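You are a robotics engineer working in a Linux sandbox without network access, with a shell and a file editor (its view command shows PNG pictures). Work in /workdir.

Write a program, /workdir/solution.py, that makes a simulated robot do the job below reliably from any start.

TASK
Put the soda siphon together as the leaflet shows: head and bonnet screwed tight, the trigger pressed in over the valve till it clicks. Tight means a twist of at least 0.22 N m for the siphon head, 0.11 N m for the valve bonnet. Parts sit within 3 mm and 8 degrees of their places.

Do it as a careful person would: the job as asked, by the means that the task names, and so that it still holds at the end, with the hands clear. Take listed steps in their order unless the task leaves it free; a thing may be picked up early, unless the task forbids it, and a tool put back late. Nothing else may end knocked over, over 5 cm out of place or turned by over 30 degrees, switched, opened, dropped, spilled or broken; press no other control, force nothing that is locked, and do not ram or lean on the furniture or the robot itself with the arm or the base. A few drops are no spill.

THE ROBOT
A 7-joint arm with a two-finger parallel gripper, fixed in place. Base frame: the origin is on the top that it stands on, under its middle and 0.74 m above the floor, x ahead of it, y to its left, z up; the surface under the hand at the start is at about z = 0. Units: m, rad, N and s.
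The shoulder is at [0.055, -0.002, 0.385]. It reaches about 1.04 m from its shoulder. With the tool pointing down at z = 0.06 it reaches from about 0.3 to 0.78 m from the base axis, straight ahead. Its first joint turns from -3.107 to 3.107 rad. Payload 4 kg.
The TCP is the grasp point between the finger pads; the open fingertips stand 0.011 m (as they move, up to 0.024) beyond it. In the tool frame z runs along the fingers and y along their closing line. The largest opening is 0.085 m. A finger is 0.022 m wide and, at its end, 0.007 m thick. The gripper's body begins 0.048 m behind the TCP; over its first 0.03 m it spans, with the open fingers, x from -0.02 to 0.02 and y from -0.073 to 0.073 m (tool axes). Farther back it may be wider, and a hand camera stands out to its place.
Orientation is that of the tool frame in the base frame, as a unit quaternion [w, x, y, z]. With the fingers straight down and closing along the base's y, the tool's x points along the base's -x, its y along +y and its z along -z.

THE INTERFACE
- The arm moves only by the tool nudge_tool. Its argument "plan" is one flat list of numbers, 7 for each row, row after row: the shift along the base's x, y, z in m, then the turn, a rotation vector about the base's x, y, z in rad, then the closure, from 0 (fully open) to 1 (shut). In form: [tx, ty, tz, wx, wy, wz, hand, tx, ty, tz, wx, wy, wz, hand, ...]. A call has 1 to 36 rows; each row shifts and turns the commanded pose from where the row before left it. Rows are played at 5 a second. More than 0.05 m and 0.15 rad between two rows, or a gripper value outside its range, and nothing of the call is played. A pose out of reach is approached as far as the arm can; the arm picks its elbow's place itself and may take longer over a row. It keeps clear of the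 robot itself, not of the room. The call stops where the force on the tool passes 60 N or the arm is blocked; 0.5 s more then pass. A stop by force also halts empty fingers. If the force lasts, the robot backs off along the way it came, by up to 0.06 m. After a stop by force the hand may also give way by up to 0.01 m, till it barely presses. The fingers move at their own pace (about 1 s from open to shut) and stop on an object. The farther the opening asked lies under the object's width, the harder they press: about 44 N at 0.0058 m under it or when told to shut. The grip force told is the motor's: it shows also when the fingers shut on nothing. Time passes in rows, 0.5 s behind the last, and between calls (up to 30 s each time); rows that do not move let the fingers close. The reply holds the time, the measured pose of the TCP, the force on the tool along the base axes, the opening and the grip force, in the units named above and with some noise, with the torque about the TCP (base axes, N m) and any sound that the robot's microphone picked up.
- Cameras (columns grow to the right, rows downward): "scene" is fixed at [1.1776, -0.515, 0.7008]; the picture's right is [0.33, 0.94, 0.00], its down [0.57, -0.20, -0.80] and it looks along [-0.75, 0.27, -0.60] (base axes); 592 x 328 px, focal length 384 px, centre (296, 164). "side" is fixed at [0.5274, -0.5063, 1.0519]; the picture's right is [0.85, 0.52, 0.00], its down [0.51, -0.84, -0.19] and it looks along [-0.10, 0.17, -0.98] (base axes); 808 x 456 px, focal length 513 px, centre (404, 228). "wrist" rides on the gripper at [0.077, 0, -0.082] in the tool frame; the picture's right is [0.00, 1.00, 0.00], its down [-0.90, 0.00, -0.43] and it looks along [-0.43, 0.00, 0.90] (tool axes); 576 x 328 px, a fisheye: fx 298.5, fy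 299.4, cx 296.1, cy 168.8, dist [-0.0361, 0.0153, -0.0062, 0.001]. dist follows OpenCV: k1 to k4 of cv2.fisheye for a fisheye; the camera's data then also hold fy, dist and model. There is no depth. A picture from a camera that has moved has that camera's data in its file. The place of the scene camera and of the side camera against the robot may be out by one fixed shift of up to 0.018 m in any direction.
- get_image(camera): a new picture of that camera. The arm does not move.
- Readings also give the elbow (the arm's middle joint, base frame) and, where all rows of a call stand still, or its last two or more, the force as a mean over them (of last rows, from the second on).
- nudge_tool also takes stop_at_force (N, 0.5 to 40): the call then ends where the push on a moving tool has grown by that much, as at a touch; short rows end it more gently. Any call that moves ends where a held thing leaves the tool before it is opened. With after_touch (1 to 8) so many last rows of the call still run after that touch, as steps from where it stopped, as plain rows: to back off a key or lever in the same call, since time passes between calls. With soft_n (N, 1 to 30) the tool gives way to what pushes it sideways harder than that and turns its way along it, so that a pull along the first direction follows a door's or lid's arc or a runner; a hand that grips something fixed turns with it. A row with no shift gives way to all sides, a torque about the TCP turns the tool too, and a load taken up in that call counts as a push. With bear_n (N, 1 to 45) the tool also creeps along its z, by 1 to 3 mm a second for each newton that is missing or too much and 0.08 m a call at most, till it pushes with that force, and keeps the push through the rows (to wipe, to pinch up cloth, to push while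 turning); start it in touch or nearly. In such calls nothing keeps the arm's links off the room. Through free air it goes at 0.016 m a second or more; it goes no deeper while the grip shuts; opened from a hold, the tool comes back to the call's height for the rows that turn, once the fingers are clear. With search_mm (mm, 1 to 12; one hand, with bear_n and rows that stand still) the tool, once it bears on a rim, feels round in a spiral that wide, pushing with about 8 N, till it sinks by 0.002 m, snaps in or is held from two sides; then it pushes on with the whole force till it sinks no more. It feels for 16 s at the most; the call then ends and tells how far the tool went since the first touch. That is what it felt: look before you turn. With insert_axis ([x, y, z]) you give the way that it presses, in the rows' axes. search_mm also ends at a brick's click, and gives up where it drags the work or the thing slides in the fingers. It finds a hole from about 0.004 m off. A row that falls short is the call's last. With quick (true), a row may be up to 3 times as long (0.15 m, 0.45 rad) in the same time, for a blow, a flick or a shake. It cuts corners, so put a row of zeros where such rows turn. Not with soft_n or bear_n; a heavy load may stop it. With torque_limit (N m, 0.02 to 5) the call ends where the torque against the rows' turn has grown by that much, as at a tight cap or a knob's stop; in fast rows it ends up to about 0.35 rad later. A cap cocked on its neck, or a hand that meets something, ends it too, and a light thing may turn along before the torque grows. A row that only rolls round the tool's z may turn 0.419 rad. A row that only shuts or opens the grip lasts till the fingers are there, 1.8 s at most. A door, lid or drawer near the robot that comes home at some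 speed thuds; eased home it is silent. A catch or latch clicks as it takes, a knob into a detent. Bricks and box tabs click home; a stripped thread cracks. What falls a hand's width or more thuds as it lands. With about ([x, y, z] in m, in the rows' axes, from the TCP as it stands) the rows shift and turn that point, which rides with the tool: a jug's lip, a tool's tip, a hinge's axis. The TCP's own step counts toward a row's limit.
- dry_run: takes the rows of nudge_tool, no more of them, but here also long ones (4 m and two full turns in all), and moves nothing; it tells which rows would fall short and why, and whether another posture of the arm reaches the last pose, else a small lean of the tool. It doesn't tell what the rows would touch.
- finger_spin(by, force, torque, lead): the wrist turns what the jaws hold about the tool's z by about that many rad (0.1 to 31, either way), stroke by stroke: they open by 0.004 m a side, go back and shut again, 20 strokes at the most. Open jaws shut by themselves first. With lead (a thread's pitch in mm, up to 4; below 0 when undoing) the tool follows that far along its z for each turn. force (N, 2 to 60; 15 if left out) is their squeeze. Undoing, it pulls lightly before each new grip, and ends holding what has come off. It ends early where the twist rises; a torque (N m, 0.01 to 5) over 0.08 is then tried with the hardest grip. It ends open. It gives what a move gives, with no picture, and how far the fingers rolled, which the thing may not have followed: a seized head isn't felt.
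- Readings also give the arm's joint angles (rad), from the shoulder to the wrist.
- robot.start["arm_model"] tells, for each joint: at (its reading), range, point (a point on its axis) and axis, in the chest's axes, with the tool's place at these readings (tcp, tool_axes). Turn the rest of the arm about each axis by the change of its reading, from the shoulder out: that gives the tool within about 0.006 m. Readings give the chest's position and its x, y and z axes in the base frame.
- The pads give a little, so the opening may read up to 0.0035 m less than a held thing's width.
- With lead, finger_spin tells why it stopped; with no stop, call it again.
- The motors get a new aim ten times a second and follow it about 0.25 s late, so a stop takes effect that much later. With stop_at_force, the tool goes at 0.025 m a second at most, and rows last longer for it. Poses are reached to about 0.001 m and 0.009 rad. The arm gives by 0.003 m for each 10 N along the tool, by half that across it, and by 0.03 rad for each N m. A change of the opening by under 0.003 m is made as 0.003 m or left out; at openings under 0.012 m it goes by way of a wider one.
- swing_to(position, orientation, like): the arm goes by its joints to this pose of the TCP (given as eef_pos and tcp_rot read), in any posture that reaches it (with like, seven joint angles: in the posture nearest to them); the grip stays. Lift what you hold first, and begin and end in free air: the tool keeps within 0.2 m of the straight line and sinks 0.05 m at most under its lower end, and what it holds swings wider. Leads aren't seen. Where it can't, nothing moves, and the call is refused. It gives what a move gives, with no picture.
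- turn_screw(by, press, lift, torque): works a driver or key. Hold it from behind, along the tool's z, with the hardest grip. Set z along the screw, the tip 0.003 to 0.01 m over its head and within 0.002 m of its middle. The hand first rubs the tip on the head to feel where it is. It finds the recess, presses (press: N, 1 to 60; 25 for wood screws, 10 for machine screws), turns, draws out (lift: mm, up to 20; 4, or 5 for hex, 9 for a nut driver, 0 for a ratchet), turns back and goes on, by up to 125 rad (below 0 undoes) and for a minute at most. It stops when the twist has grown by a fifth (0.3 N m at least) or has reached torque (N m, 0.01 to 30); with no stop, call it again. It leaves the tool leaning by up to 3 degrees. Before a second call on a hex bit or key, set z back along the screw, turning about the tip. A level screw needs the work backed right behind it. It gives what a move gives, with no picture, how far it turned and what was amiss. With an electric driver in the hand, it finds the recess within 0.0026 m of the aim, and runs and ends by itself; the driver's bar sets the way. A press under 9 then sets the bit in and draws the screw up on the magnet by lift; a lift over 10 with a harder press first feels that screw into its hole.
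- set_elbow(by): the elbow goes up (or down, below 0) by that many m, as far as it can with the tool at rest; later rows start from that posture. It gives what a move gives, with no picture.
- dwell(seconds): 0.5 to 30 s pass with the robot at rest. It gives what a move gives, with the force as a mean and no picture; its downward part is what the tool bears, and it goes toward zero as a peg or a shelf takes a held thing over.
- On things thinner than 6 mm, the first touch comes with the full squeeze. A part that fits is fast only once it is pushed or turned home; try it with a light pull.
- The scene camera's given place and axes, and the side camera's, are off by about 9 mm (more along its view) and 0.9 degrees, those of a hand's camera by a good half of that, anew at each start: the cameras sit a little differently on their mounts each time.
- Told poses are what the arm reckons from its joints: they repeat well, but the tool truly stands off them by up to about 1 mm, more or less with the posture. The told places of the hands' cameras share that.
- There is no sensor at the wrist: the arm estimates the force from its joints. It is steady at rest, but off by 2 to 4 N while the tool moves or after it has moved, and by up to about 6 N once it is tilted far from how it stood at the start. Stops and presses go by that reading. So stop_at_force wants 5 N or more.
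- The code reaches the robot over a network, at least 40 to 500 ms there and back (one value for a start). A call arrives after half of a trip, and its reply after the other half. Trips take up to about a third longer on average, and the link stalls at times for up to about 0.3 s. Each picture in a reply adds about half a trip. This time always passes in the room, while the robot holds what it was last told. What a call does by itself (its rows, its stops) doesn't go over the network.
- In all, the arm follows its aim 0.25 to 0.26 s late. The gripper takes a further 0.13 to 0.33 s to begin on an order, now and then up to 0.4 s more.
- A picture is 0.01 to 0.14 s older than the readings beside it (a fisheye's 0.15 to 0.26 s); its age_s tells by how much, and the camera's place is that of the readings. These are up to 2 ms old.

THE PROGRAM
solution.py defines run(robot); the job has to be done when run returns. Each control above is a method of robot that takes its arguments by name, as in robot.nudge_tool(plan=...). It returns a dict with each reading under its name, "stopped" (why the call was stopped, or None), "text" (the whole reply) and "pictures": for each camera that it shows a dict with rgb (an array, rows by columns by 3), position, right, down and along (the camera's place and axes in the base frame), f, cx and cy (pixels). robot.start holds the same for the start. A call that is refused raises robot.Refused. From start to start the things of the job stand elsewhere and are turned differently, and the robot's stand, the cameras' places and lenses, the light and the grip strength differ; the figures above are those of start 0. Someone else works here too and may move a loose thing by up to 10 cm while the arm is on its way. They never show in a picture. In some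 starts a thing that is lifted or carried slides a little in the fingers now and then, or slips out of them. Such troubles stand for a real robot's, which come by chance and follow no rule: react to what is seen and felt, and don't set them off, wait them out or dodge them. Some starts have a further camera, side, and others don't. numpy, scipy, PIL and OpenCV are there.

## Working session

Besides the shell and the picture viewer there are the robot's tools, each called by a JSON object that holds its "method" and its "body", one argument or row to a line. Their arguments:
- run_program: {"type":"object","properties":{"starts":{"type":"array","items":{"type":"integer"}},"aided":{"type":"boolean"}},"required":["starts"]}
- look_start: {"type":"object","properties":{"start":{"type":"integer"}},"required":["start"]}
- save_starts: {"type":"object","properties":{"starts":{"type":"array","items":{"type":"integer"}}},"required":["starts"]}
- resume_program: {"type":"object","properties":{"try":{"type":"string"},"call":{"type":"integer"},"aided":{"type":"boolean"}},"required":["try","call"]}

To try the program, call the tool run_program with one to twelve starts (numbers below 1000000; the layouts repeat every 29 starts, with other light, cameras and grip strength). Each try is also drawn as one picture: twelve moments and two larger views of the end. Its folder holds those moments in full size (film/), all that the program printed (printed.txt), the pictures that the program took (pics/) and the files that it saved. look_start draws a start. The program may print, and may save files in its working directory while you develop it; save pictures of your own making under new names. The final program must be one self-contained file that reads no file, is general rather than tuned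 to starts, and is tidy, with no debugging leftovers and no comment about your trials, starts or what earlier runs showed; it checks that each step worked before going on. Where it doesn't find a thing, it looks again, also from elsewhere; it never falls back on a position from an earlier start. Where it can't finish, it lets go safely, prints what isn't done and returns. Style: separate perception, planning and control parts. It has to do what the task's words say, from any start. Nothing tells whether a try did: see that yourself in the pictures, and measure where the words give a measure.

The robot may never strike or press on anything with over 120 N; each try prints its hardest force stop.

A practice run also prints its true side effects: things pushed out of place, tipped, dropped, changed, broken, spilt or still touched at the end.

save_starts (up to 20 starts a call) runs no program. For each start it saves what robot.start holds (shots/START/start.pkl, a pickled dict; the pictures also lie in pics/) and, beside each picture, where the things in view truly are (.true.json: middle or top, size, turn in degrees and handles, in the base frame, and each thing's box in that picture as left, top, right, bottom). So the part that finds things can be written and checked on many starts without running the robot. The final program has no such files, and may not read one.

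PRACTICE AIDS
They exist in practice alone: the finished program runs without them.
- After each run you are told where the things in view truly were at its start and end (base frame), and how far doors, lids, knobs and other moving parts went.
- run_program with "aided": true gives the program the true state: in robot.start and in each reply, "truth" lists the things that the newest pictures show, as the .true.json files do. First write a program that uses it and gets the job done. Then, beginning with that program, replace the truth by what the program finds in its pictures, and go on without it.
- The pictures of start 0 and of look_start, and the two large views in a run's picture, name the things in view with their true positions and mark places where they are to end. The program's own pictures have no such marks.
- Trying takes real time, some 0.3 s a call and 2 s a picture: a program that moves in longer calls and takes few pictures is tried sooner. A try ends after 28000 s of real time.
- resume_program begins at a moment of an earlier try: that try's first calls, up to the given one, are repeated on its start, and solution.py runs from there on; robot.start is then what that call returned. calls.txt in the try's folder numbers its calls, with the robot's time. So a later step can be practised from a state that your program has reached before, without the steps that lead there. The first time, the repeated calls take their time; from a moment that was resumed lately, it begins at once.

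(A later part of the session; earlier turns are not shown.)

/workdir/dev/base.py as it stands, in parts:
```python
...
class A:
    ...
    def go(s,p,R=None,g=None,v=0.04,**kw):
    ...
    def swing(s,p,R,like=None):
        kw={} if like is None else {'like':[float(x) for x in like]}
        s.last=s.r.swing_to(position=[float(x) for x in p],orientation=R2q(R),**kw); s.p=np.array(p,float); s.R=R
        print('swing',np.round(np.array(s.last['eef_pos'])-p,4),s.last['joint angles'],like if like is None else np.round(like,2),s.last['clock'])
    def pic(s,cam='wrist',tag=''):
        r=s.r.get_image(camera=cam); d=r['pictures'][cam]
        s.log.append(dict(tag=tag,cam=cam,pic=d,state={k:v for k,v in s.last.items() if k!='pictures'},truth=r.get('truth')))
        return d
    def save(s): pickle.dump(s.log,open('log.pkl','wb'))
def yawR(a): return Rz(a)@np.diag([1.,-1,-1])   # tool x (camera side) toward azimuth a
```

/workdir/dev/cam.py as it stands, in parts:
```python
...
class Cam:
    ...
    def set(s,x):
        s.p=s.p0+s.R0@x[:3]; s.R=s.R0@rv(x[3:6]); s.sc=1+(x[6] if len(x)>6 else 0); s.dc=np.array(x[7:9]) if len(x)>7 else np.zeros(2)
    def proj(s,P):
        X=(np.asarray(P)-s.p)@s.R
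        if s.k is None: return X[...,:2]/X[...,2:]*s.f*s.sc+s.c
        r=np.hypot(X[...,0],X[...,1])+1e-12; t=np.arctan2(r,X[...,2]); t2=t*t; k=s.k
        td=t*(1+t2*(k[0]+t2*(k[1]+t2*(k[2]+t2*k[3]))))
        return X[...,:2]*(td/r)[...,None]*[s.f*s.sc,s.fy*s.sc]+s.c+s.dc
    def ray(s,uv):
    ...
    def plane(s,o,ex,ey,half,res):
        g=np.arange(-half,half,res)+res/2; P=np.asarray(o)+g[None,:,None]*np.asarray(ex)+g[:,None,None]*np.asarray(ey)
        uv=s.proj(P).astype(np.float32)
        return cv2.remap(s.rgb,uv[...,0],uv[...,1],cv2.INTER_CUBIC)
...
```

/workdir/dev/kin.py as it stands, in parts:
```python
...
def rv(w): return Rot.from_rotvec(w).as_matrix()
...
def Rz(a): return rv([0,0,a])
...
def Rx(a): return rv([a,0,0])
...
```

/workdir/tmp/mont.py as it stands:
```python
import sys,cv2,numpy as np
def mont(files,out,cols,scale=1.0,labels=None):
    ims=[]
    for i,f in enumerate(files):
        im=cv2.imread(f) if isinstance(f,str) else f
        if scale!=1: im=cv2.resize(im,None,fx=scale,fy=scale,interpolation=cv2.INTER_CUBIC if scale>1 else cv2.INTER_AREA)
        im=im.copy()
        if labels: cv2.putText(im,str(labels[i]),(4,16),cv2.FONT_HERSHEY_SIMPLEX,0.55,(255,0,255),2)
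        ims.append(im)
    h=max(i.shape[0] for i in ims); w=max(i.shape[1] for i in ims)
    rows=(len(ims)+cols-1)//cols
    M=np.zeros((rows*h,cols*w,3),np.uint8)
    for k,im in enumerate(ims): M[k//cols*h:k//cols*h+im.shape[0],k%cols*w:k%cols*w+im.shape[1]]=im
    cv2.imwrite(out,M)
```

View /workdir/tmp/m1.png

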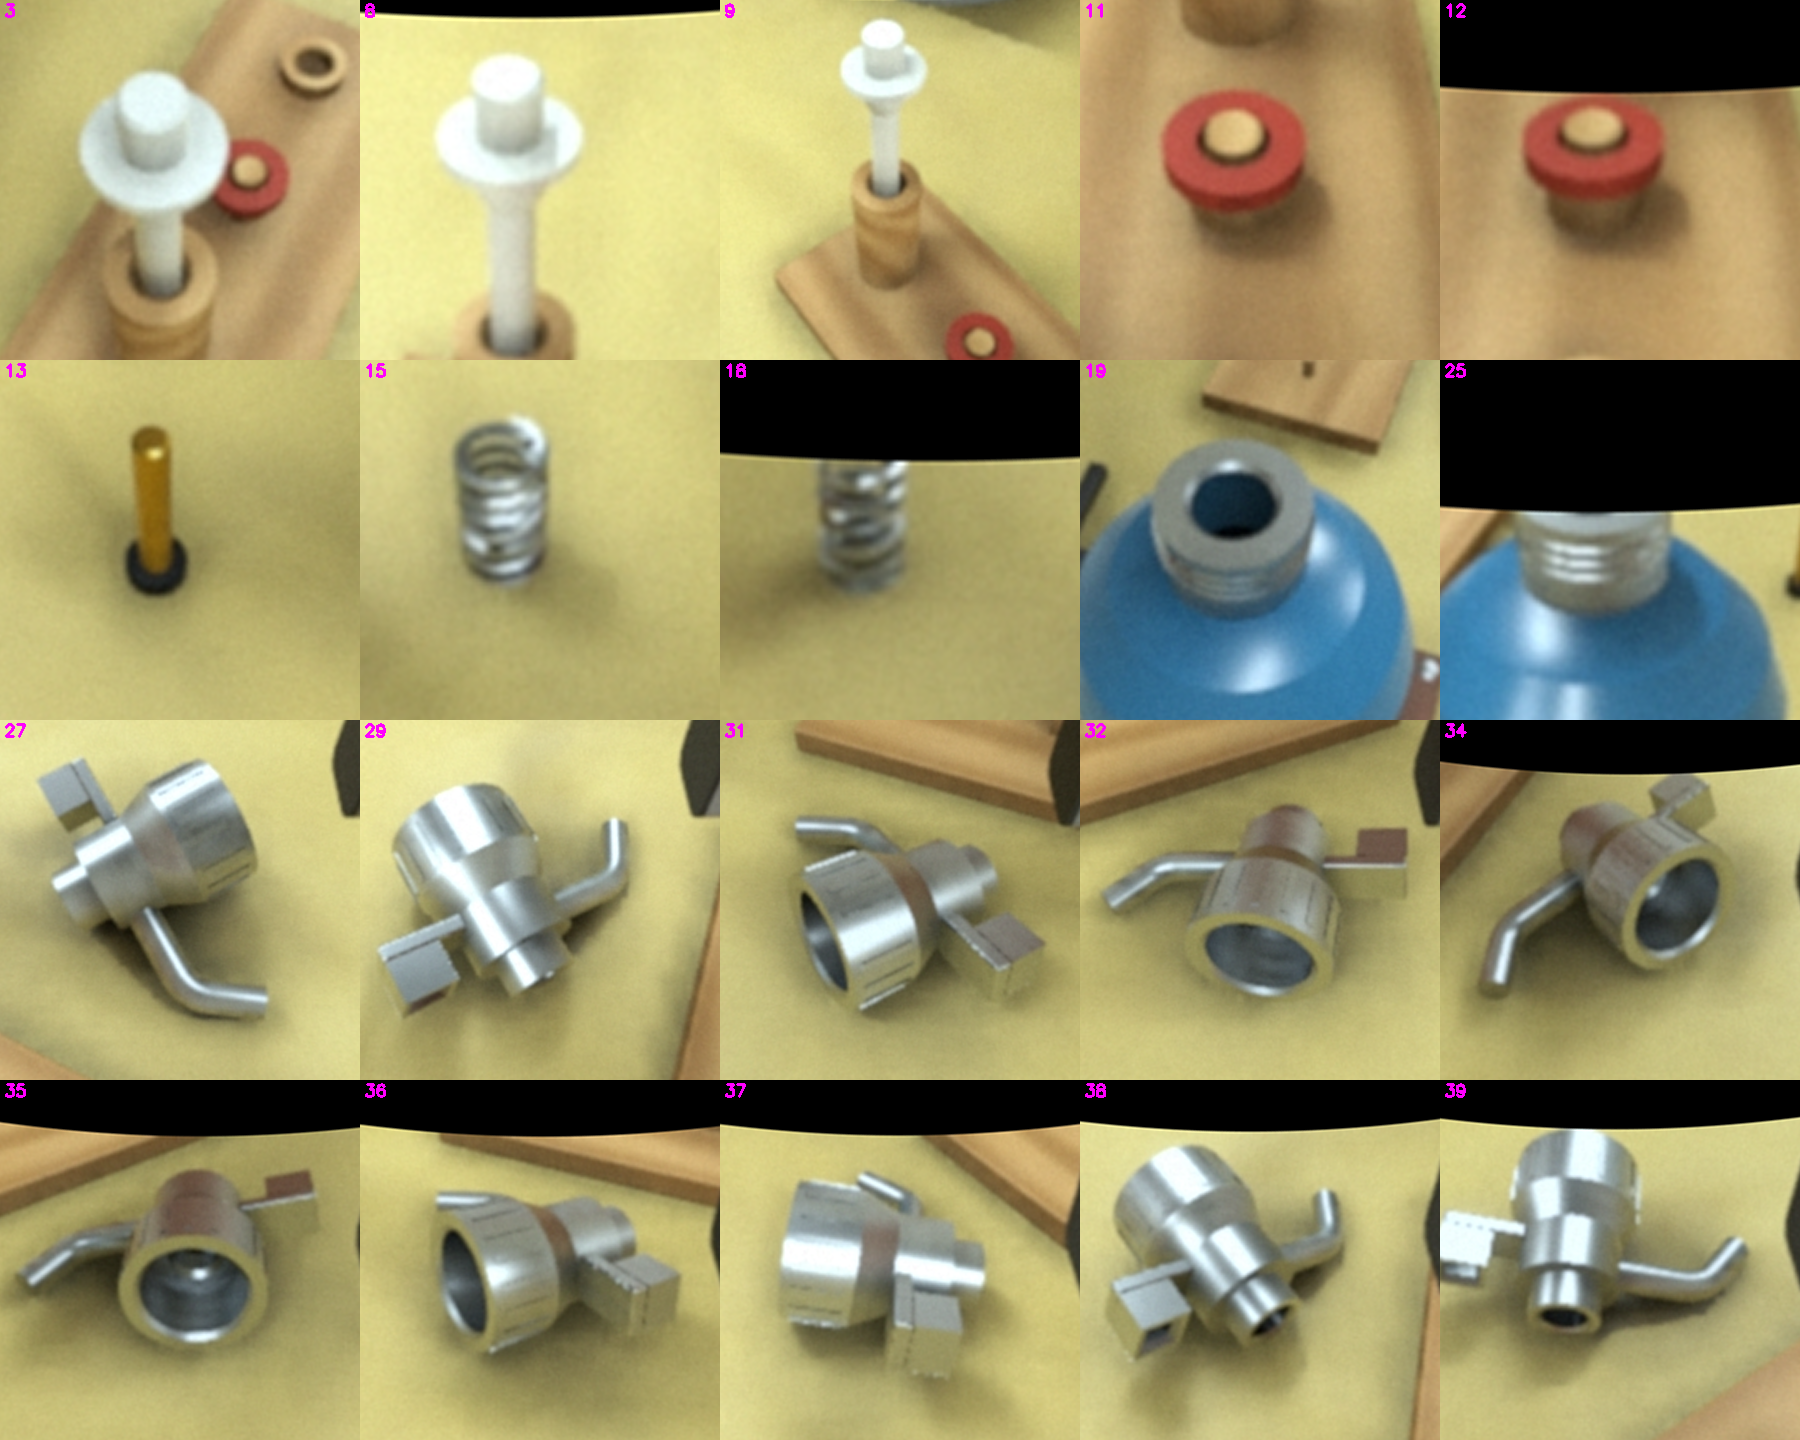

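```bash
cd /workdir; cat > dev/ba.py <<'E'
from cam import *
from scipy.optimize import least_squares
import itertools
def feats(c):
    g=cv2.cvtColor(c.rgb,cv2.COLOR_RGB2GRAY)
    m=np.full(g.shape,255,np.uint8); m[215:,:225]=0; m[215:,385:]=0; m[:60,:40]=0;m[:60,-40:]=0
    kp,de=cv2.SIFT_create(contrastThreshold=0.015,enable_precise_upscale=True).detectAndCompute(g,m)
    return np.array([k.pt for k in kp]),de
def epi(a,b,ua,ub):
    ra,rb=a.ray(ua),b.ray(ub); t=b.p-a.p; t/=np.linalg.norm(t)
    na,nb=np.cross(t,ra),np.cross(t,rb)
    return 300*np.sum(na*rb,1)/np.sqrt(np.sum(na*na,1)+np.sum(nb*nb,1))
def pairs(cams):
    F=[feats(c) for c in cams]; M=[]; bf=cv2.BFMatcher()
    for i,j in itertools.combinations(range(len(cams)),2):
        if np.linalg.norm(cams[i].p-cams[j].p)<0.02: continue
        m=[(a.queryIdx,a.trainIdx) for a,b in bf.knnMatch(F[i][1],F[j][1],k=2) if a.distance<0.7*b.distance]
        if len(m)<4: continue
        m=np.array(m); ua,ub=F[i][0][m[:,0]],F[j][0][m[:,1]]
        ok=np.abs(epi(cams[i],cams[j],ua,ub))<20
        if ok.sum()>=4: M.append((i,j,ua[ok],ub[ok]))
    return M
def solve(cams,M,n=6):
    def res(x):
        for c in cams: c.set(x)
        return np.concatenate([epi(cams[i],cams[j],ua,ub) for i,j,ua,ub in M]+[x/np.array([.005]*3+[.01]*3+[.01,3,3])[:n]*0.3])
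    x=np.zeros(n)
    for sc in (3,1,0.4):
        r=least_squares(res,x,loss='cauchy',f_scale=sc,x_scale=np.array([.005]*3+[.01]*3+[.01,3,3])[:n]); x=r.x
    e=res(x); return x,e
E
cat > tmp/ba1.py <<'E'
import sys,pickle; sys.path[:0]=['tmp','dev']
from ba import *
np.set_printoptions(precision=4,suppress=True)
L=pickle.load(open('runs/004_start0/log.pkl','rb'))
cams=[Cam(e['pic']) for e in L if e['cam']=='wrist'][3:]
M=pairs(cams); print(len(M),sum(len(m[2]) for m in M))
for n in (6,7,9):
    x,e=solve(cams,M,n); print(x,np.median(np.abs(e)),np.mean(np.abs(e)<1))
import glob,json
cams=[]
for f in sorted(glob.glob('runs/003_start0/pics/*wrist.png')):
    d=json.load(open(f[:-3]+'json')); d['rgb']=cv2.imread(f)[...,::-1].copy(); cams.append(Cam(d))
M=pairs(cams); print(len(M),sum(len(m[2]) for m in M))
for n in (6,7,9):
    x,e=solve(cams,M,n); print(x,np.median(np.abs(e)),np.mean(np.abs(e)<1))
E
time python3 tmp/ba1.py
```

```text
134 1308
[-0.0038 -0.0034  0.0024 -0.0051 -0.006   0.0028] 0.8362781020695994 0.5350076103500762
[-0.0037 -0.0034  0.002  -0.0049 -0.0061  0.0029  0.0015] 0.8333095419271654 0.5368821292775665
[-0.0037 -0.0033  0.002  -0.005  -0.0064  0.0028  0.0015 -0.076   0.0448] 0.833597362247856 0.5368261199696279
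32 1175
[-0.0044 -0.0041  0.0049 -0.0065 -0.004   0.0049] 0.24002608929690608 0.8441998306519899
[-0.0048 -0.0044  0.0035 -0.0062 -0.0019  0.0045  0.0057] 0.22682764185769894 0.8468697123519459
[-0.0047 -0.0041  0.0034 -0.0081  0.0004  0.0047  0.0056  0.7013  0.6891] 0.22618768847368137 0.84375
real	0m12.570s
user	0m15.893s
sys	0m0.331s
```

```bash
cd /workdir; cat > dev/shape.py <<'E'
from cam import *
class Prism:
    """Convex solid between two like polygons."""
    def __init__(s,a,b):
        a,b=np.asarray(a,float)/1000,np.asarray(b,float)/1000; n=len(a); s.v=np.vstack([a,b]); mid=s.v.mean(0)
        i=np.arange(n); j=(i+1)%n
        N=np.vstack([np.cross(b[j]-a[i],b[i]-a[j]),np.cross(a[n//3]-a[0],a[2*n//3]-a[0]),np.cross(b[n//3]-b[0],b[2*n//3]-b[0])])
        on=np.vstack([a,a[:1],b[:1]]); N/=np.linalg.norm(N,axis=1)[:,None]; N*=np.sign(np.sum(N*(on-mid),1))[:,None]
        s.n=N; s.d=np.sum(N*on,1)
        s.e=np.vstack([np.c_[j,j+n,i,j],np.c_[i,j,i,0*i+n],np.c_[i+n,j+n,i,0*i+n+1]])
        s.sharp=np.sum(N[s.e[:,2]]*N[s.e[:,3]],1)<0.8
    def hit(s,P,D):
        num=s.d-1e-4-P@s.n.T; den=D@s.n.T
        t=num/np.where(np.abs(den)<1e-12,1e-12,den)
        return np.where(den<0,t,-np.inf).max(1),np.where(den>=0,t,np.inf).min(1)
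def frame(z):
    z=np.asarray(z,float)/np.linalg.norm(z); y=np.cross(z,[1,0,0]) if abs(z[0])<0.9 else np.cross(z,[0,0,-1]); y/=np.linalg.norm(y)
    return np.c_[np.cross(y,z),y,z]
def rodp(p,q,r,r2=None,n=24):
    F=frame(np.subtract(q,p)); t=np.arange(n)*2*np.pi/n; ring=np.c_[np.cos(t),np.sin(t),0*t]@F.T*(1+3.3/n**2)
    return Prism(np.add(p,r*ring),np.add(q,(r if r2 is None else r2)*ring))
def cyl(z0,z1,r,r2=None,x=0,n=24): return rodp([x,0,z0],[x,0,z1],r,r2,n)
def box(x0,x1,y0,y1,z0,z1):
    sq=np.array([[x0,y0],[x1,y0],[x1,y1],[x0,y1]]); return Prism(np.c_[sq,[z0]*4],np.c_[sq,[z1]*4])
def slab(xz,hy):
    xz=np.array(xz,float); return Prism(np.c_[xz[:,0],[-hy]*len(xz),xz[:,1]],np.c_[xz[:,0],[hy]*len(xz),xz[:,1]])
def ring(z,r,up=1,x=0,n=24):
    t=np.arange(n)*2*np.pi/n; return np.c_[x+r*np.cos(t),r*np.sin(t),0*t+z]/1000,np.array([0,0,up])
def square(z,h,x=0): return np.array([[x-h,-h,z],[x+h,-h,z],[x+h,h,z],[x-h,h,z]])/1000,np.array([0,0,1])
class Shape:
    def __init__(s,solids,marks=()):
        s.solids=solids; s.marks=marks; s.v=np.vstack([x.v for x in solids])
    def edges(s,eye,step):
        A,B,sil=[],[],[]
        for b in s.solids:
            fr=b.n@eye>b.d; f1,f2=fr[b.e[:,2]],fr[b.e[:,3]]; k=(f1!=f2)|(b.sharp&f1)
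            A.append(b.v[b.e[k,0]]);B.append(b.v[b.e[k,1]]); sil.append((f1!=f2)[k])
        for pts,n in s.marks:
            if (eye-pts[0])@n>0: A.append(pts);B.append(np.roll(pts,1,0)); sil.append(np.zeros(len(pts),bool))
        A,B,sil=np.vstack(A),np.vstack(B),np.concatenate(sil); L=np.linalg.norm(B-A,axis=1); n=np.maximum(1,np.round(L/step)).astype(int)
        k=np.repeat(np.arange(len(A)),n); t=(np.arange(len(k))-np.repeat(np.cumsum(n)-n,n)+0.5)/n[k]
        P=A[k]+t[:,None]*(B-A)[k]; T=((B-A)/L[:,None])[k]; sil=sil[k]; D=eye-P; D/=np.linalg.norm(D,axis=1)[:,None]
        vis=np.ones(len(P),bool)
        for b in s.solids:
            t0,t1=b.hit(P,D); h=t0<t1; vis&=~(h&(t1>0)); sil=sil&~h
        return P[vis],T[vis],sil[vis]
    def mask(s,cam,R,p,shape=None):
        m=np.zeros(cam.rgb.shape[:2],np.uint8)
        for b in s.solids:
            cv2.fillConvexPoly(m,cv2.convexHull(np.round(cam.proj(b.v@R.T+p)*8).astype(np.int32)),1,shift=3)
        return m
def smooth(cam):
    if not hasattr(cam,'img'): cam.img=cv2.GaussianBlur(np.sqrt(cam.rgb.astype(np.float32)/255),(0,0),0.6)
    return cam.img
def profile(cam,uv,nrm,S):
    g=(uv[:,None]+S[None,:,None]*nrm[:,None]).astype(np.float32)
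    a,b=[cv2.remap(smooth(cam),*(g+k*0.7*nrm[:,None].astype(np.float32)).transpose(2,0,1),cv2.INTER_CUBIC,borderMode=cv2.BORDER_REPLICATE) for k in (1,-1)]
    return np.linalg.norm(a-b,axis=2)
def measure(cam,P,T,sig):
    uv=cam.proj(P); t=cam.proj(P+1e-4*T)-uv; t/=np.linalg.norm(t,axis=1)[:,None]+1e-12; nrm=t[:,::-1]*[1,-1]
    S=np.arange(-3*sig-1,3*sig+1.01,0.5); g=profile(cam,uv,nrm,S)
    peak=np.zeros_like(g,bool); peak[:,1:-1]=(g[:,1:-1]>=g[:,:-2])&(g[:,1:-1]>g[:,2:])
    w=peak*g**2/(g**2+0.05**2)*np.exp(-0.5*(S/sig)**2); k=w.argmax(1).clip(1,len(S)-2); i=np.arange(len(k))
    a,b,c=g[i,k-1],g[i,k],g[i,k+1]; off=S[k]+0.25*np.clip((a-c)/np.minimum(a-2*b+c,-1e-6),-1,1)
    h,wd=cam.rgb.shape[:2]; ins=(uv[:,0]>4)&(uv[:,0]<wd-5)&(uv[:,1]>4)&(uv[:,1]<h-5)
    return uv,nrm,off,w[i,k]*ins,ins
def fit(shape,cams,R,p,free=(0,1,2,3,4,5),sigs=(5,4,3,2,1.5,1,1),step=0.0015):
    for sig in sigs:
        H=np.zeros((6,6)); g=np.zeros(6); sc=[]
        for c in cams:
            P,T,sil=shape.edges(R.T@(c.p-p),step); Q=P@R.T; P=Q+p
            uv,nrm,off,w,ins=measure(c,P,T@R.T,sig)
            G=np.stack([np.sum((c.proj(P+1e-5*e)-uv)*nrm,1)/1e-5 for e in np.eye(3)],1); J=np.c_[G,np.cross(Q,G)]
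            H+=J.T@(J*w[:,None]); g+=J.T@(w*off); sc.append(w[ins])
        f=list(free); x=np.zeros(6); x[f]=np.linalg.solve((H+np.diag([1e5]*3+[1e2]*3))[np.ix_(f,f)],g[f])
        p=p+x[:3]; R=rv(x[3:])@R
    return R,p,np.concatenate(sc).mean()
def overlay(shape,c,R,p,half=None,size=400,mid=None):
    if mid is None: mid=R@(shape.v.max(0)+shape.v.min(0))/2+p
    if half is None: half=0.6*np.ptp(shape.v,axis=0).max()
    z=mid-c.p; d=np.linalg.norm(z); z/=d; ex=np.cross(z,[0,0,1.]); ex/=np.linalg.norm(ex); ey=np.cross(z,ex)
    im=c.plane(mid,ex,ey,half,2*half/size)[:size,:size,::-1].copy()
    P,T,sil=shape.edges(R.T@(c.p-p),0.001); X=P@R.T+p-c.p; X=X*(d/(X@z))[:,None]
    for x,y,s_ in zip(X@ex,X@ey,sil): cv2.circle(im,(int(((x+half)/(2*half)*size-.5)*8),int(((y+half)/(2*half)*size-.5)*8)),6,(255,0,255) if s_ else (0,0,255),-1,cv2.LINE_AA,3)
    return im
E
cat > dev/models.py <<'E'
from shape import *
BOTTLE=Shape([cyl(137,155,15,n=32)],[ring(155,9,n=32)])
TUBE=Shape([cyl(0,107,4.5),cyl(107,116,4.5,7.5),cyl(116,118,13.5),cyl(118,132,6)])
SEAL=Shape([cyl(0,5,13.5)],[ring(5,6.75)])
STEM=Shape([cyl(0,5,6.5),cyl(5,46,3)])
SPRING=Shape([cyl(0,24,6.5)])
HEAD=Shape([cyl(0,21,20.5,n=32),cyl(21,31,20.5,13,n=32),cyl(31,48,13),cyl(48,58,9),rodp([10,0,38],[40,0,38],4,n=12),rodp([40,0,38],[54,0,22],4,n=12),
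  box(-44,-12,-8,8,31,35),box(-44,-28,-8,8,35,49)],[ring(0,16,-1),ring(58,7),square(49,4,-36)])
E
cat > tmp/f1.py <<'E'
import sys,pickle; sys.path[:0]=['tmp','dev']
from mont import *
from models import *
np.set_printoptions(precision=4,suppress=True)
L=pickle.load(open('runs/004_start0/log.pkl','rb'))
W=[e for e in L if e['cam']=='wrist']
x=np.array([-0.0044,-0.0041,0.0045,-0.0065,-0.004,0.0049])
C=[Cam(e['pic'],x) for e in W]
for i in list(range(19,25)):
    R,p,s=fit(BOTTLE,[C[i]],np.eye(3),np.array([.45,-.24,0]),free=(0,1)); print(i,p,s)
for i in list(range(3,11)):
    R,p,s=fit(TUBE,[C[i]],np.eye(3),np.array([.146,-.303,0.012]),free=(0,1)); print(i,p,s)
ims=[]
R,p,s=fit(BOTTLE,C[19:25],np.eye(3),np.array([.45,-.24,0]),free=(0,1,2)); print(p,s)
ims+=[overlay(BOTTLE,C[i],R,p,.025) for i in (19,22)]
R,p,s=fit(TUBE,C[3:11],np.eye(3),np.array([.146,-.303,0.012]),free=(0,1,2)); print(p,s)
ims+=[overlay(TUBE,C[i],R,p,.025,mid=p+[0,0,.115]) for i in (3,8)]
R,p,s=fit(SEAL,C[11:13],np.eye(3),np.array([.203,-.323,0.024]),free=(0,1,2)); print(p,s)
ims+=[overlay(SEAL,C[i],R,p) for i in (11,)]
R,p,s=fit(STEM,C[13:15],np.eye(3),np.array([.288,-.156,0.0]),free=(0,1,2)); print(p,s)
ims+=[overlay(STEM,C[i],R,p) for i in (13,)]
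R,p,s=fit(SPRING,C[15:18],np.eye(3),np.array([.48,-.378,0.0]),free=(0,1,2)); print(p,s)
ims+=[overlay(SPRING,C[i],R,p) for i in (15,)]
R=Rz(np.radians(146))@Rx(np.radians(100)); p=np.array([.671,-.306,.016])-R@[0.006,0,0.029]
R,p,s=fit(HEAD,C[27:40],R,p,sigs=(8,6,5,4,3,3,2,2,1,1)); print(p,s,Rot.from_matrix(R).as_euler('ZYX',degrees=True))
ims+=[overlay(HEAD,C[i],R,p) for i in (27,29,31,32,35,36,37,38,39)]
mont(ims,'tmp/m1.png',4)
E
time python3 tmp/f1.py
```

```text
19 [ 0.4507 -0.2396  0.    ] 0.5540383081931435
20 [ 0.4503 -0.2392  0.    ] 0.5672209198565749
21 [ 0.4496 -0.2394  0.    ] 0.6129626598570497
22 [ 0.4491 -0.2396  0.    ] 0.676150974964039
23 [ 0.4495 -0.2405  0.    ] 0.6984146424735774
24 [ 0.45   -0.2409  0.    ] 0.6330964185555699
3 [ 0.1465 -0.3035  0.012 ] 0.4345915154034859
4 [ 0.1466 -0.303   0.012 ] 0.4145157841935625
5 [ 0.1464 -0.3031  0.012 ] 0.36757361887473683
6 [ 0.1457 -0.3033  0.012 ] 0.3808760526567148
7 [ 0.1458 -0.3036  0.012 ] 0.3840054621915822
8 [ 0.1445 -0.3034  0.012 ] 0.40583335340515997
9 [ 0.146  -0.3024  0.012 ] 0.3633836605834948
10 [ 0.1472 -0.3031  0.012 ] 0.3062664670087292
[ 0.4498 -0.2399  0.0011] 0.595846192858882
[ 0.1464 -0.3034  0.0128] 0.3754681419826092
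[ 0.2024 -0.3223  0.0245] 0.7164253195233868
[ 0.288  -0.1556  0.0012] 0.651116525033292
[ 0.4801 -0.3777 -0.0005] 0.3822761260507344
[ 0.6623 -0.3341  0.0249] 0.3037325152263423 [145.9049   9.9806  99.0524]
real	0m1.662s
user	0m1.541s
sys	0m0.271s
```

View /workdir/tmp/m1.png

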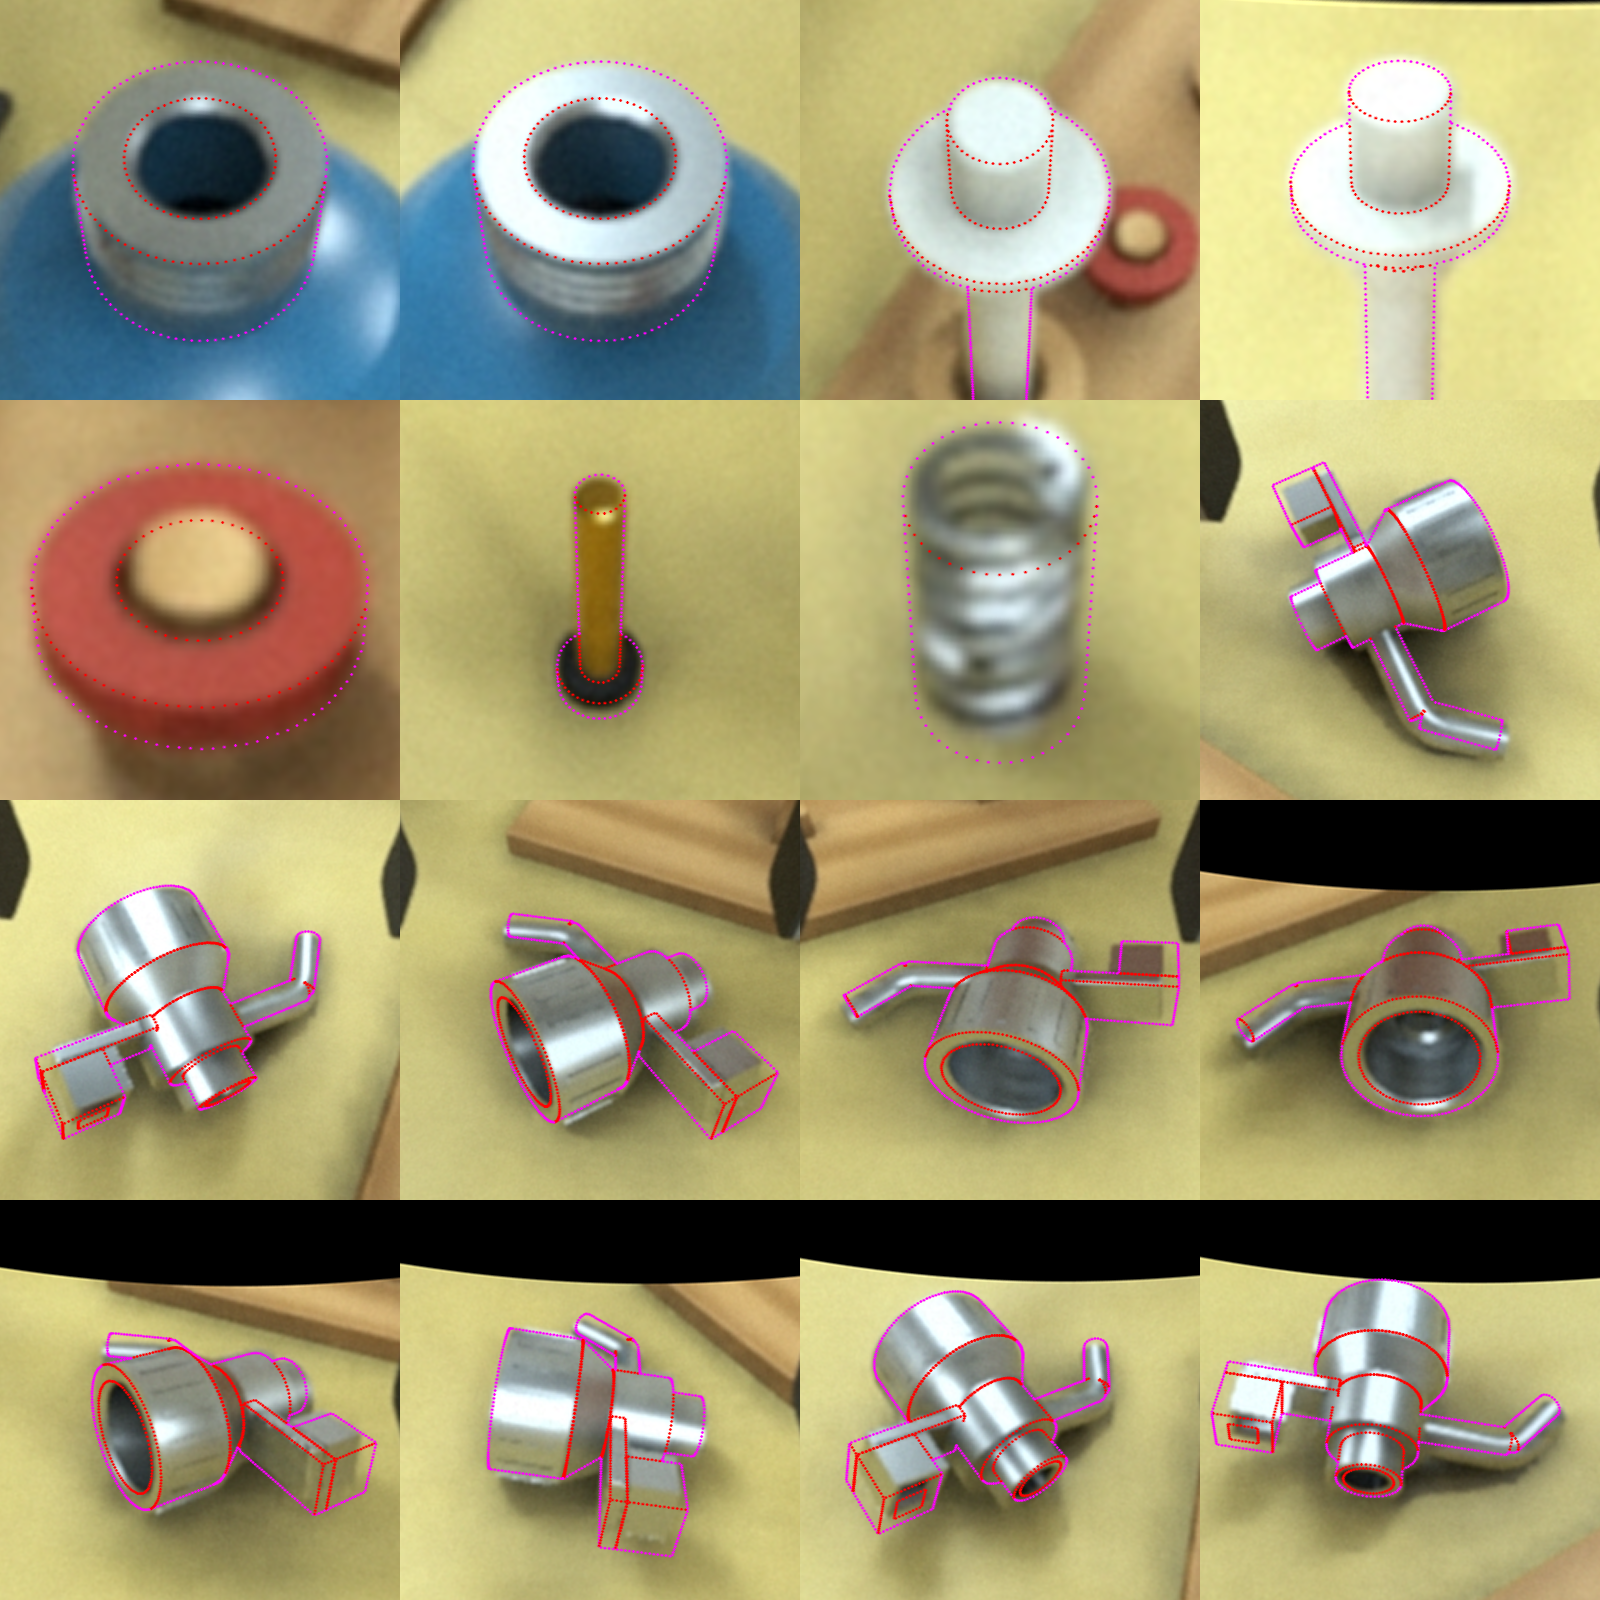

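```bash
cd /workdir; cat > dev/truth.py <<'E'
import json,glob,pickle
def truth(s):
    th={}
    for f in glob.glob(f'/workdir/shots/{s}/pics/*.true.json'):
        for t in json.load(open(f))['things']:
            n=t['name']
            if n=='parts board': n='board1' if t['size'][0]>0.175 else 'board2'
            th[n]=t
    return th
def start(s): return pickle.load(open(f'/workdir/shots/{s}/start.pkl','rb'))
E
cat > tmp/v3.py <<'E'
import sys,pickle; sys.path[:0]=['tmp','dev']
from mont import *
from cam import *
from truth import *
ims=[];lab=[]
for name in ('siphon head','siphon trigger'):
  for s in range(29):
    t=truth(s)[name]; c=Cam(start(s)['pictures']['side']); R=Rz(np.radians(t['yaw']))
    ims.append(c.plane(t['centre'],R[:,0],-R[:,1],0.09,0.001)[:180,:180,::-1]); lab.append(s)
  ims.append(ims[0]*0); lab.append('')
mont(ims,'tmp/m1.png',10,labels=lab)
E
python3 tmp/v3.py
```

```text
(no output)
```

View /workdir/tmp/m1.png

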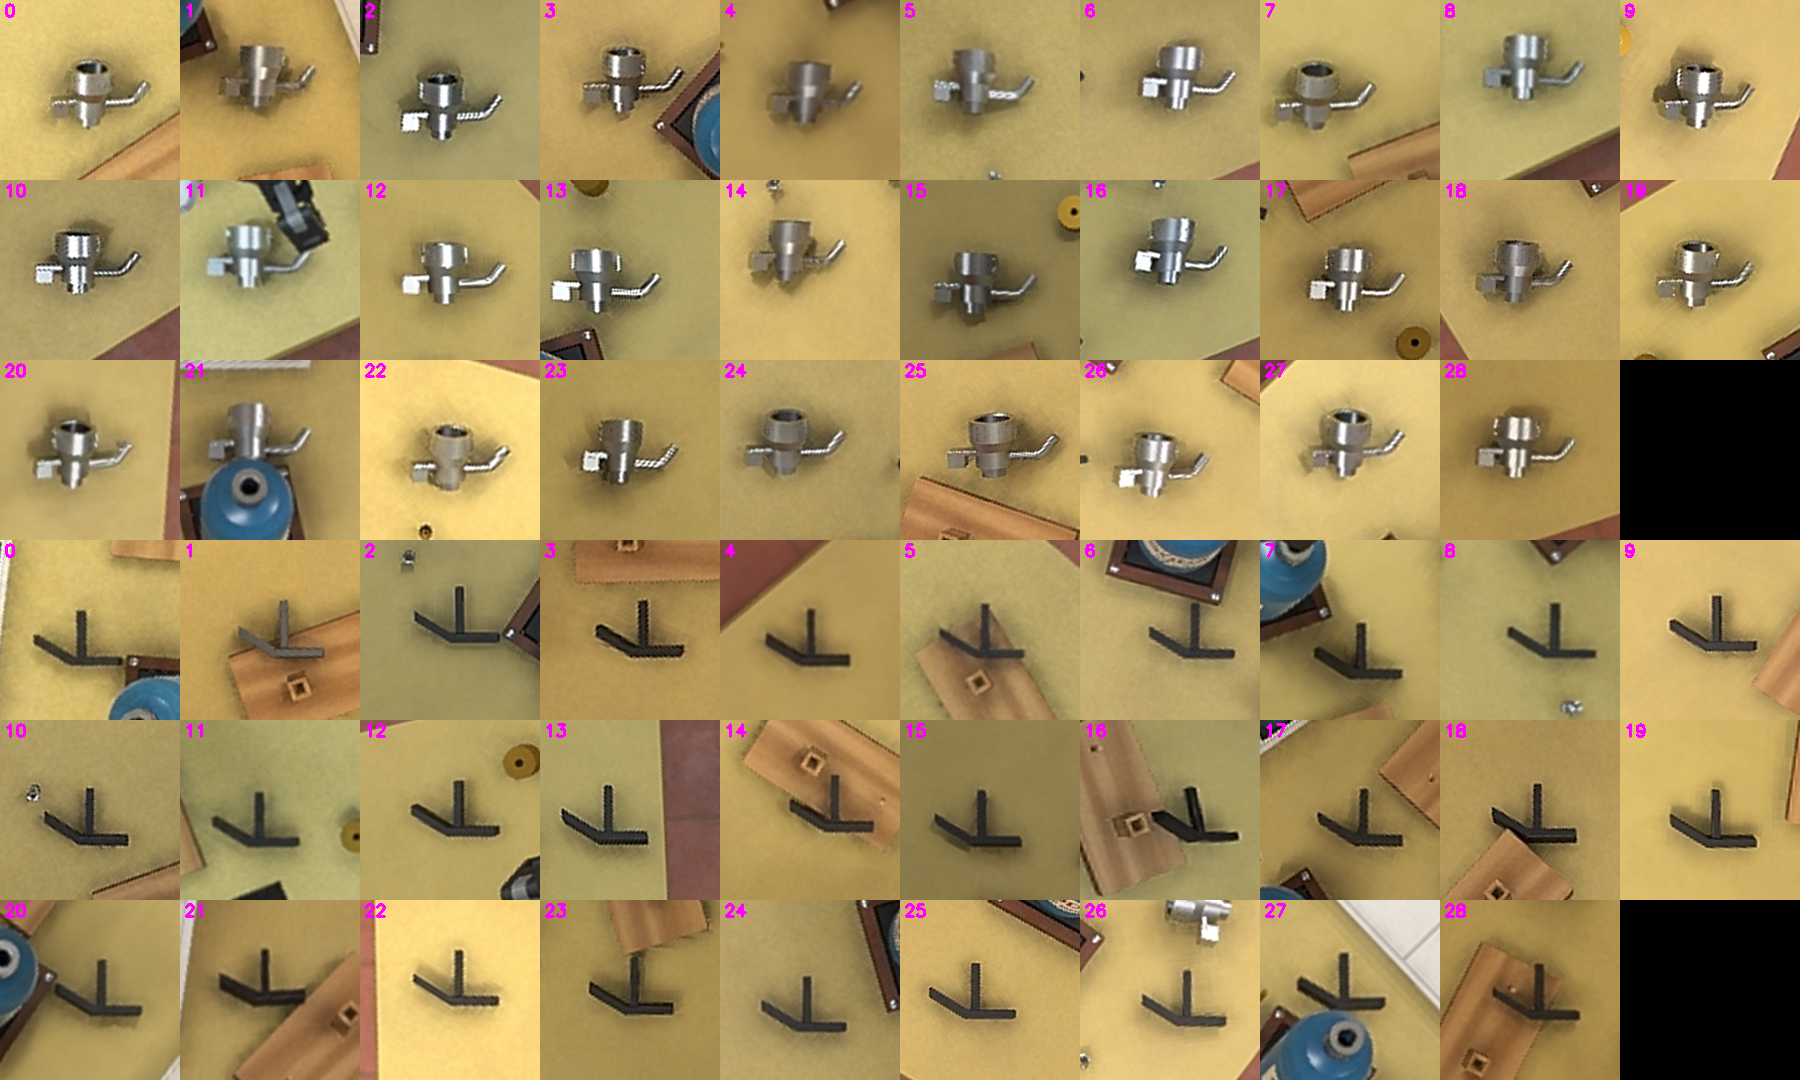

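```bash
cd /workdir; cat >> dev/base.py <<'E'
def tip(w): return 0.011+np.sqrt(0.0571**2-(w/2-0.0049)**2)-0.043
def G(w): return float(np.clip(1-w/0.085,0,1))
def show(r,tag=''):
    print(tag,{k:r[k] for k in r if k in('clock','eef_pos','contact_force','wrist_torque','width','grip_force','stopped')},[l for l in r['text'].split('\n') if l.split(':')[0] not in ('clock','eef_pos','tcp_rot','contact_force','mean force','wrist_torque','width','grip_force','joint angles','elbow','chest position','chest axes',"joints allow a turn about the tool's z of")])
def tr(a,*names):
    a.pic('side','t'); T=a.log[-1]['truth']; a.pic('wrist','t'); T=T+a.log[-1]['truth']; T={t['name']:t for t in T}
    for n in names: print('   T',n,T.get(n) and [T[n][k] for k in('centre','yaw','tilt','foot_top_z')])
    return T
def sync(a):
    a.p=np.array(a.last['eef_pos'])
E
cat > solution.py <<'E'
import sys; sys.path.insert(0,'/workdir/dev')
from base import *
def run(robot):
    a=A(robot)
    T={t['name']:np.array(t['centre']) for t in robot.start['truth']}
    a.swing([0.5,-0.3,0.3],yawR(-0.5),like=[-0.5,0.6,0,1.4,0,1.1,0])
    def ring(name,P,h,yaws,back=0.0):
        for i,yw in enumerate(yaws):
            R=yawR(yw); p=np.array([P[0],P[1],h])+R[:,0]*back
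            if i==0: a.go([a.p[0],a.p[1],0.26]); a.go([p[0],p[1],0.26],R)
            a.go(p,R); a.pic('wrist',name)
    ring('neck',T['siphon bottle'],0.2,[-2.8,-2,-1,0,1,2],0.0)
    ring('trigger',T['siphon trigger'],0.06,[2,1.2,0.4,-0.4,-1.2,-2,-2.8],0.0)
    ring('trigger',T['siphon trigger'],0.06,[-1.5,-0.7,0.1,0.87],0.03)
    ring('bonnet',T['valve bonnet'],0.06,[0.4,-0.4],0.0)
    ring('bonnet',T['valve bonnet'],0.06,[0],0.04)
    # table touches
    a.go([a.p[0],a.p[1],0.26]); a.go([0.55,-0.42,0.26],yawR(-0.6))
    for w in (0.0,0.015,0.03,0.05,0.085):
        a.go([0.55,-0.42,0.04],g=G(w)); a.go(a.p); a.pic('wrist',f'fing{w}')
        show(a.go([0.55,-0.42,0.0],stop_at_force=6,v=0.002),f'touch {w} {tip(w)}'); sync(a)
        show(robot.dwell(seconds=0.5))
        a.go(a.p+[0,0,0.02]); show(a.last)
    # tube
    P=T['dip tube']; B=T['siphon bottle']
    a.go([a.p[0],a.p[1],0.26],g=G(0.04)); a.go([P[0],P[1],0.26],yawR(-0.9))
    a.go([P[0],P[1],0.132+0.024]); a.pic('wrist','pre')
    show(a.go(a.p,g=G(0.006)),'grip'); show(a.go(a.p)); a.pic('wrist','held tube')
    show(a.go([P[0],P[1],0.33]),'lift'); a.pic('wrist','held tube')
    a.go([B[0],B[1],0.33],yawR(-0.45)); a.pic('wrist','held tube')
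    show(a.go([B[0],B[1],0.2],stop_at_force=6,v=0.005),'in'); sync(a)
    show(a.go([B[0],B[1],0.17],stop_at_force=6,v=0.002),'in'); sync(a)
    tr(a,'dip tube')
    show(a.go(a.p,g=G(0.03))); a.go(a.p+[0,0,0.03]);tr(a,'dip tube')
    # seal
    P=T['neck seal']
    a.go([a.p[0],a.p[1],0.26],g=G(0.045)); a.go([P[0],P[1],0.26],yawR(-0.3))
    a.go([P[0],P[1],0.0235+0.024]); a.pic('wrist','pre')
    show(a.go(a.p,g=G(0.025)),'grip'); show(a.go(a.p)); a.pic('wrist','held seal')
    show(a.go([P[0],P[1],0.26]),'lift'); a.pic('wrist','held seal')
    a.go([B[0],B[1],0.26],yawR(-0.45)); a.go([B[0],B[1],0.2]); a.pic('wrist','held seal')
    show(a.go([B[0],B[1],0.17],stop_at_force=6,v=0.002),'in'); sync(a)
    tr(a,'dip tube','neck seal')
    show(a.go(a.p,g=G(0.045))); a.go(a.p+[0,0,0.03]);tr(a,'dip tube','neck seal')
    a.go(a.p+[0,0,0.05])
    a.save()
E
```

```text
(no output)
```

{"method": "run_program", "body": {
  "starts": [8],
  "aided": true
}}

```text
start 8: the program ran to its end; ended at 193 s after 122 calls; force stops 0; side effects: none; picture: runs/005_start8/film.png
truly, at the start (base frame, m): dip tube middle [0.208, -0.304, 0.078], turned -18.0 degrees; neck seal middle [0.265, -0.323, 0.027], turned -18.0 degrees; valve stem middle [0.351, -0.321, 0.035], turned 16.0 degrees; valve spring middle [0.676, -0.377, 0.012], turned 101.0 degrees; siphon head middle [0.453, -0.408, 0.016], turned -25.0 degrees; valve bonnet middle [0.608, -0.193, 0.011], turned -32.0 degrees; siphon trigger middle [0.607, -0.341, 0.007], turned 50.0 degrees; siphon bottle middle [0.5, -0.24, 0.078], turned 0.0 degrees; parts board middle [0.265, -0.323, 0.036], turned -18.0 degrees
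truly, at the end (base frame, m): dip tube middle [0.5, -0.24, 0.106], turned 19.0 degrees; neck seal middle [0.5, -0.24, 0.169], turned -27.0 degrees; valve stem middle [0.351, -0.321, 0.035], turned 16.0 degrees; valve spring middle [0.676, -0.377, 0.012], turned 101.0 degrees; siphon head middle [0.453, -0.408, 0.016], turned -25.0 degrees; valve bonnet middle [0.608, -0.193, 0.011], turned -32.0 degrees; siphon trigger middle [0.608, -0.34, 0.007], turned 49.0 degrees; siphon bottle middle [0.5, -0.24, 0.078], turned 0.0 degrees; leaflet middle [0.4, 0.05, 0.133], turned -1.0 degrees; parts board middle [0.74, -0.2, 0.017], turned 0.0 degrees; parts board middle [0.265, -0.323, 0.036], turned -18.0 degrees
0.2, 0.1, 0.0], 'wrist_torque': [-0.39, 0.08, 0.13], 'width': 0.0125, 'grip_force': 29.7} ["stopped in row 11: the force on the tool changed by as much as was asked; the commanded pose now lies on the row's line, as far along as the tool got"]
   T dip tube [[0.5, -0.24, 0.106], 19.0, 0, [0.04, 0.172]]
 {'stopped': None, 'clock': 164.0, 'eef_pos': [0.4998, -0.2399, 0.1844], 'contact_force': [0.2, 0.4, -0.4], 'wrist_torque': [-0.38, 0.07, 0.12], 'width': 0.0304, 'grip_force': 0.1} []
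   T dip tube [[0.5, -0.24, 0.106], 19.0, 0, [0.04, 0.172]]
grip {'stopped': None, 'clock': 175.3, 'eef_pos': [0.2652, -0.3237, 0.0477], 'contact_force': [1.3, 0.5, -0.7], 'wrist_torque': [-0.28, 0.38, 0.0], 'width': 0.0269, 'grip_force': 8.1} []
 {'stopped': None, 'clock': 176.6, 'eef_pos': [0.2652, -0.3237, 0.0477], 'contact_force': [1.3, 0.6, -0.6], 'wrist_torque': [-0.29, 0.38, 0.0], 'width': 0.0269, 'grip_force': 8.4} []
lift {'stopped': None, 'clock': 179.2, 'eef_pos': [0.2651, -0.3229, 0.2602], 'contact_force': [0.6, 0.8, -2.2], 'wrist_torque': [-0.16, 0.32, 0.02], 'width': 0.0269, 'grip_force': 8.0} []
err [ 0.0005 -0.0001  0.0187] stopped in row 8: the force on the tool changed by as much as was asked; the commanded pose now lies on the row's line, as far along as the tool got clock: 186.3
eef_pos: [0.5005, -0.2401, 0.1887]
tcp_rot: [0.0, 0.975, -0.223, 0.001]
contact_force: [0.0, 0.0, -0.6]
wrist_torque: [-0.36, 0.01, 0.1]
width: 0.0269
grip_force: 8.6
joint angles: [-0.515, 0.691, -0.021, 1.614, 0.017, 0.834, 0.038]
elbow: [0.291, -0.1371, 0.7091]
joints allow a turn ab
in {'stopped': "stopped in row 8: the force on the tool changed by as much as was asked; the commanded pose now lies on the row's line, as far along as the tool got", 'clock': 186.3, 'eef_pos': [0.5005, -0.2401, 0.1887], 'contact_force': [0.0, 0.0, -0.6], 'wrist_torque': [-0.36, 0.01, 0.1], 'width': 0.0269, 'grip_force': 8.6} ["stopped in row 8: the force on the tool changed by as much as was asked; the commanded pose now lies on the row's line, as far along as the tool got"]
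   T dip tube [[0.5, -0.24, 0.107], 19.0, 0, [0.041, 0.173]]
   T neck seal [[0.5, -0.24, 0.169], -27.0, 18, [0.163, 0.176]]
 {'stopped': None, 'clock': 189.0, 'eef_pos': [0.5006, -0.2401, 0.1891], 'contact_force': [-0.4, 0.6, -0.1], 'wrist_torque': [-0.33, 0.04, 0.1], 'width': 0.0456, 'grip_force': 0.0} []
   T dip tube [[0.5, -0.24, 0.106], 19.0, 0, [0.04, 0.172]]
   T neck seal [[0.5, -0.24, 0.169], -27.0, 18, [0.162, 0.176]]
```

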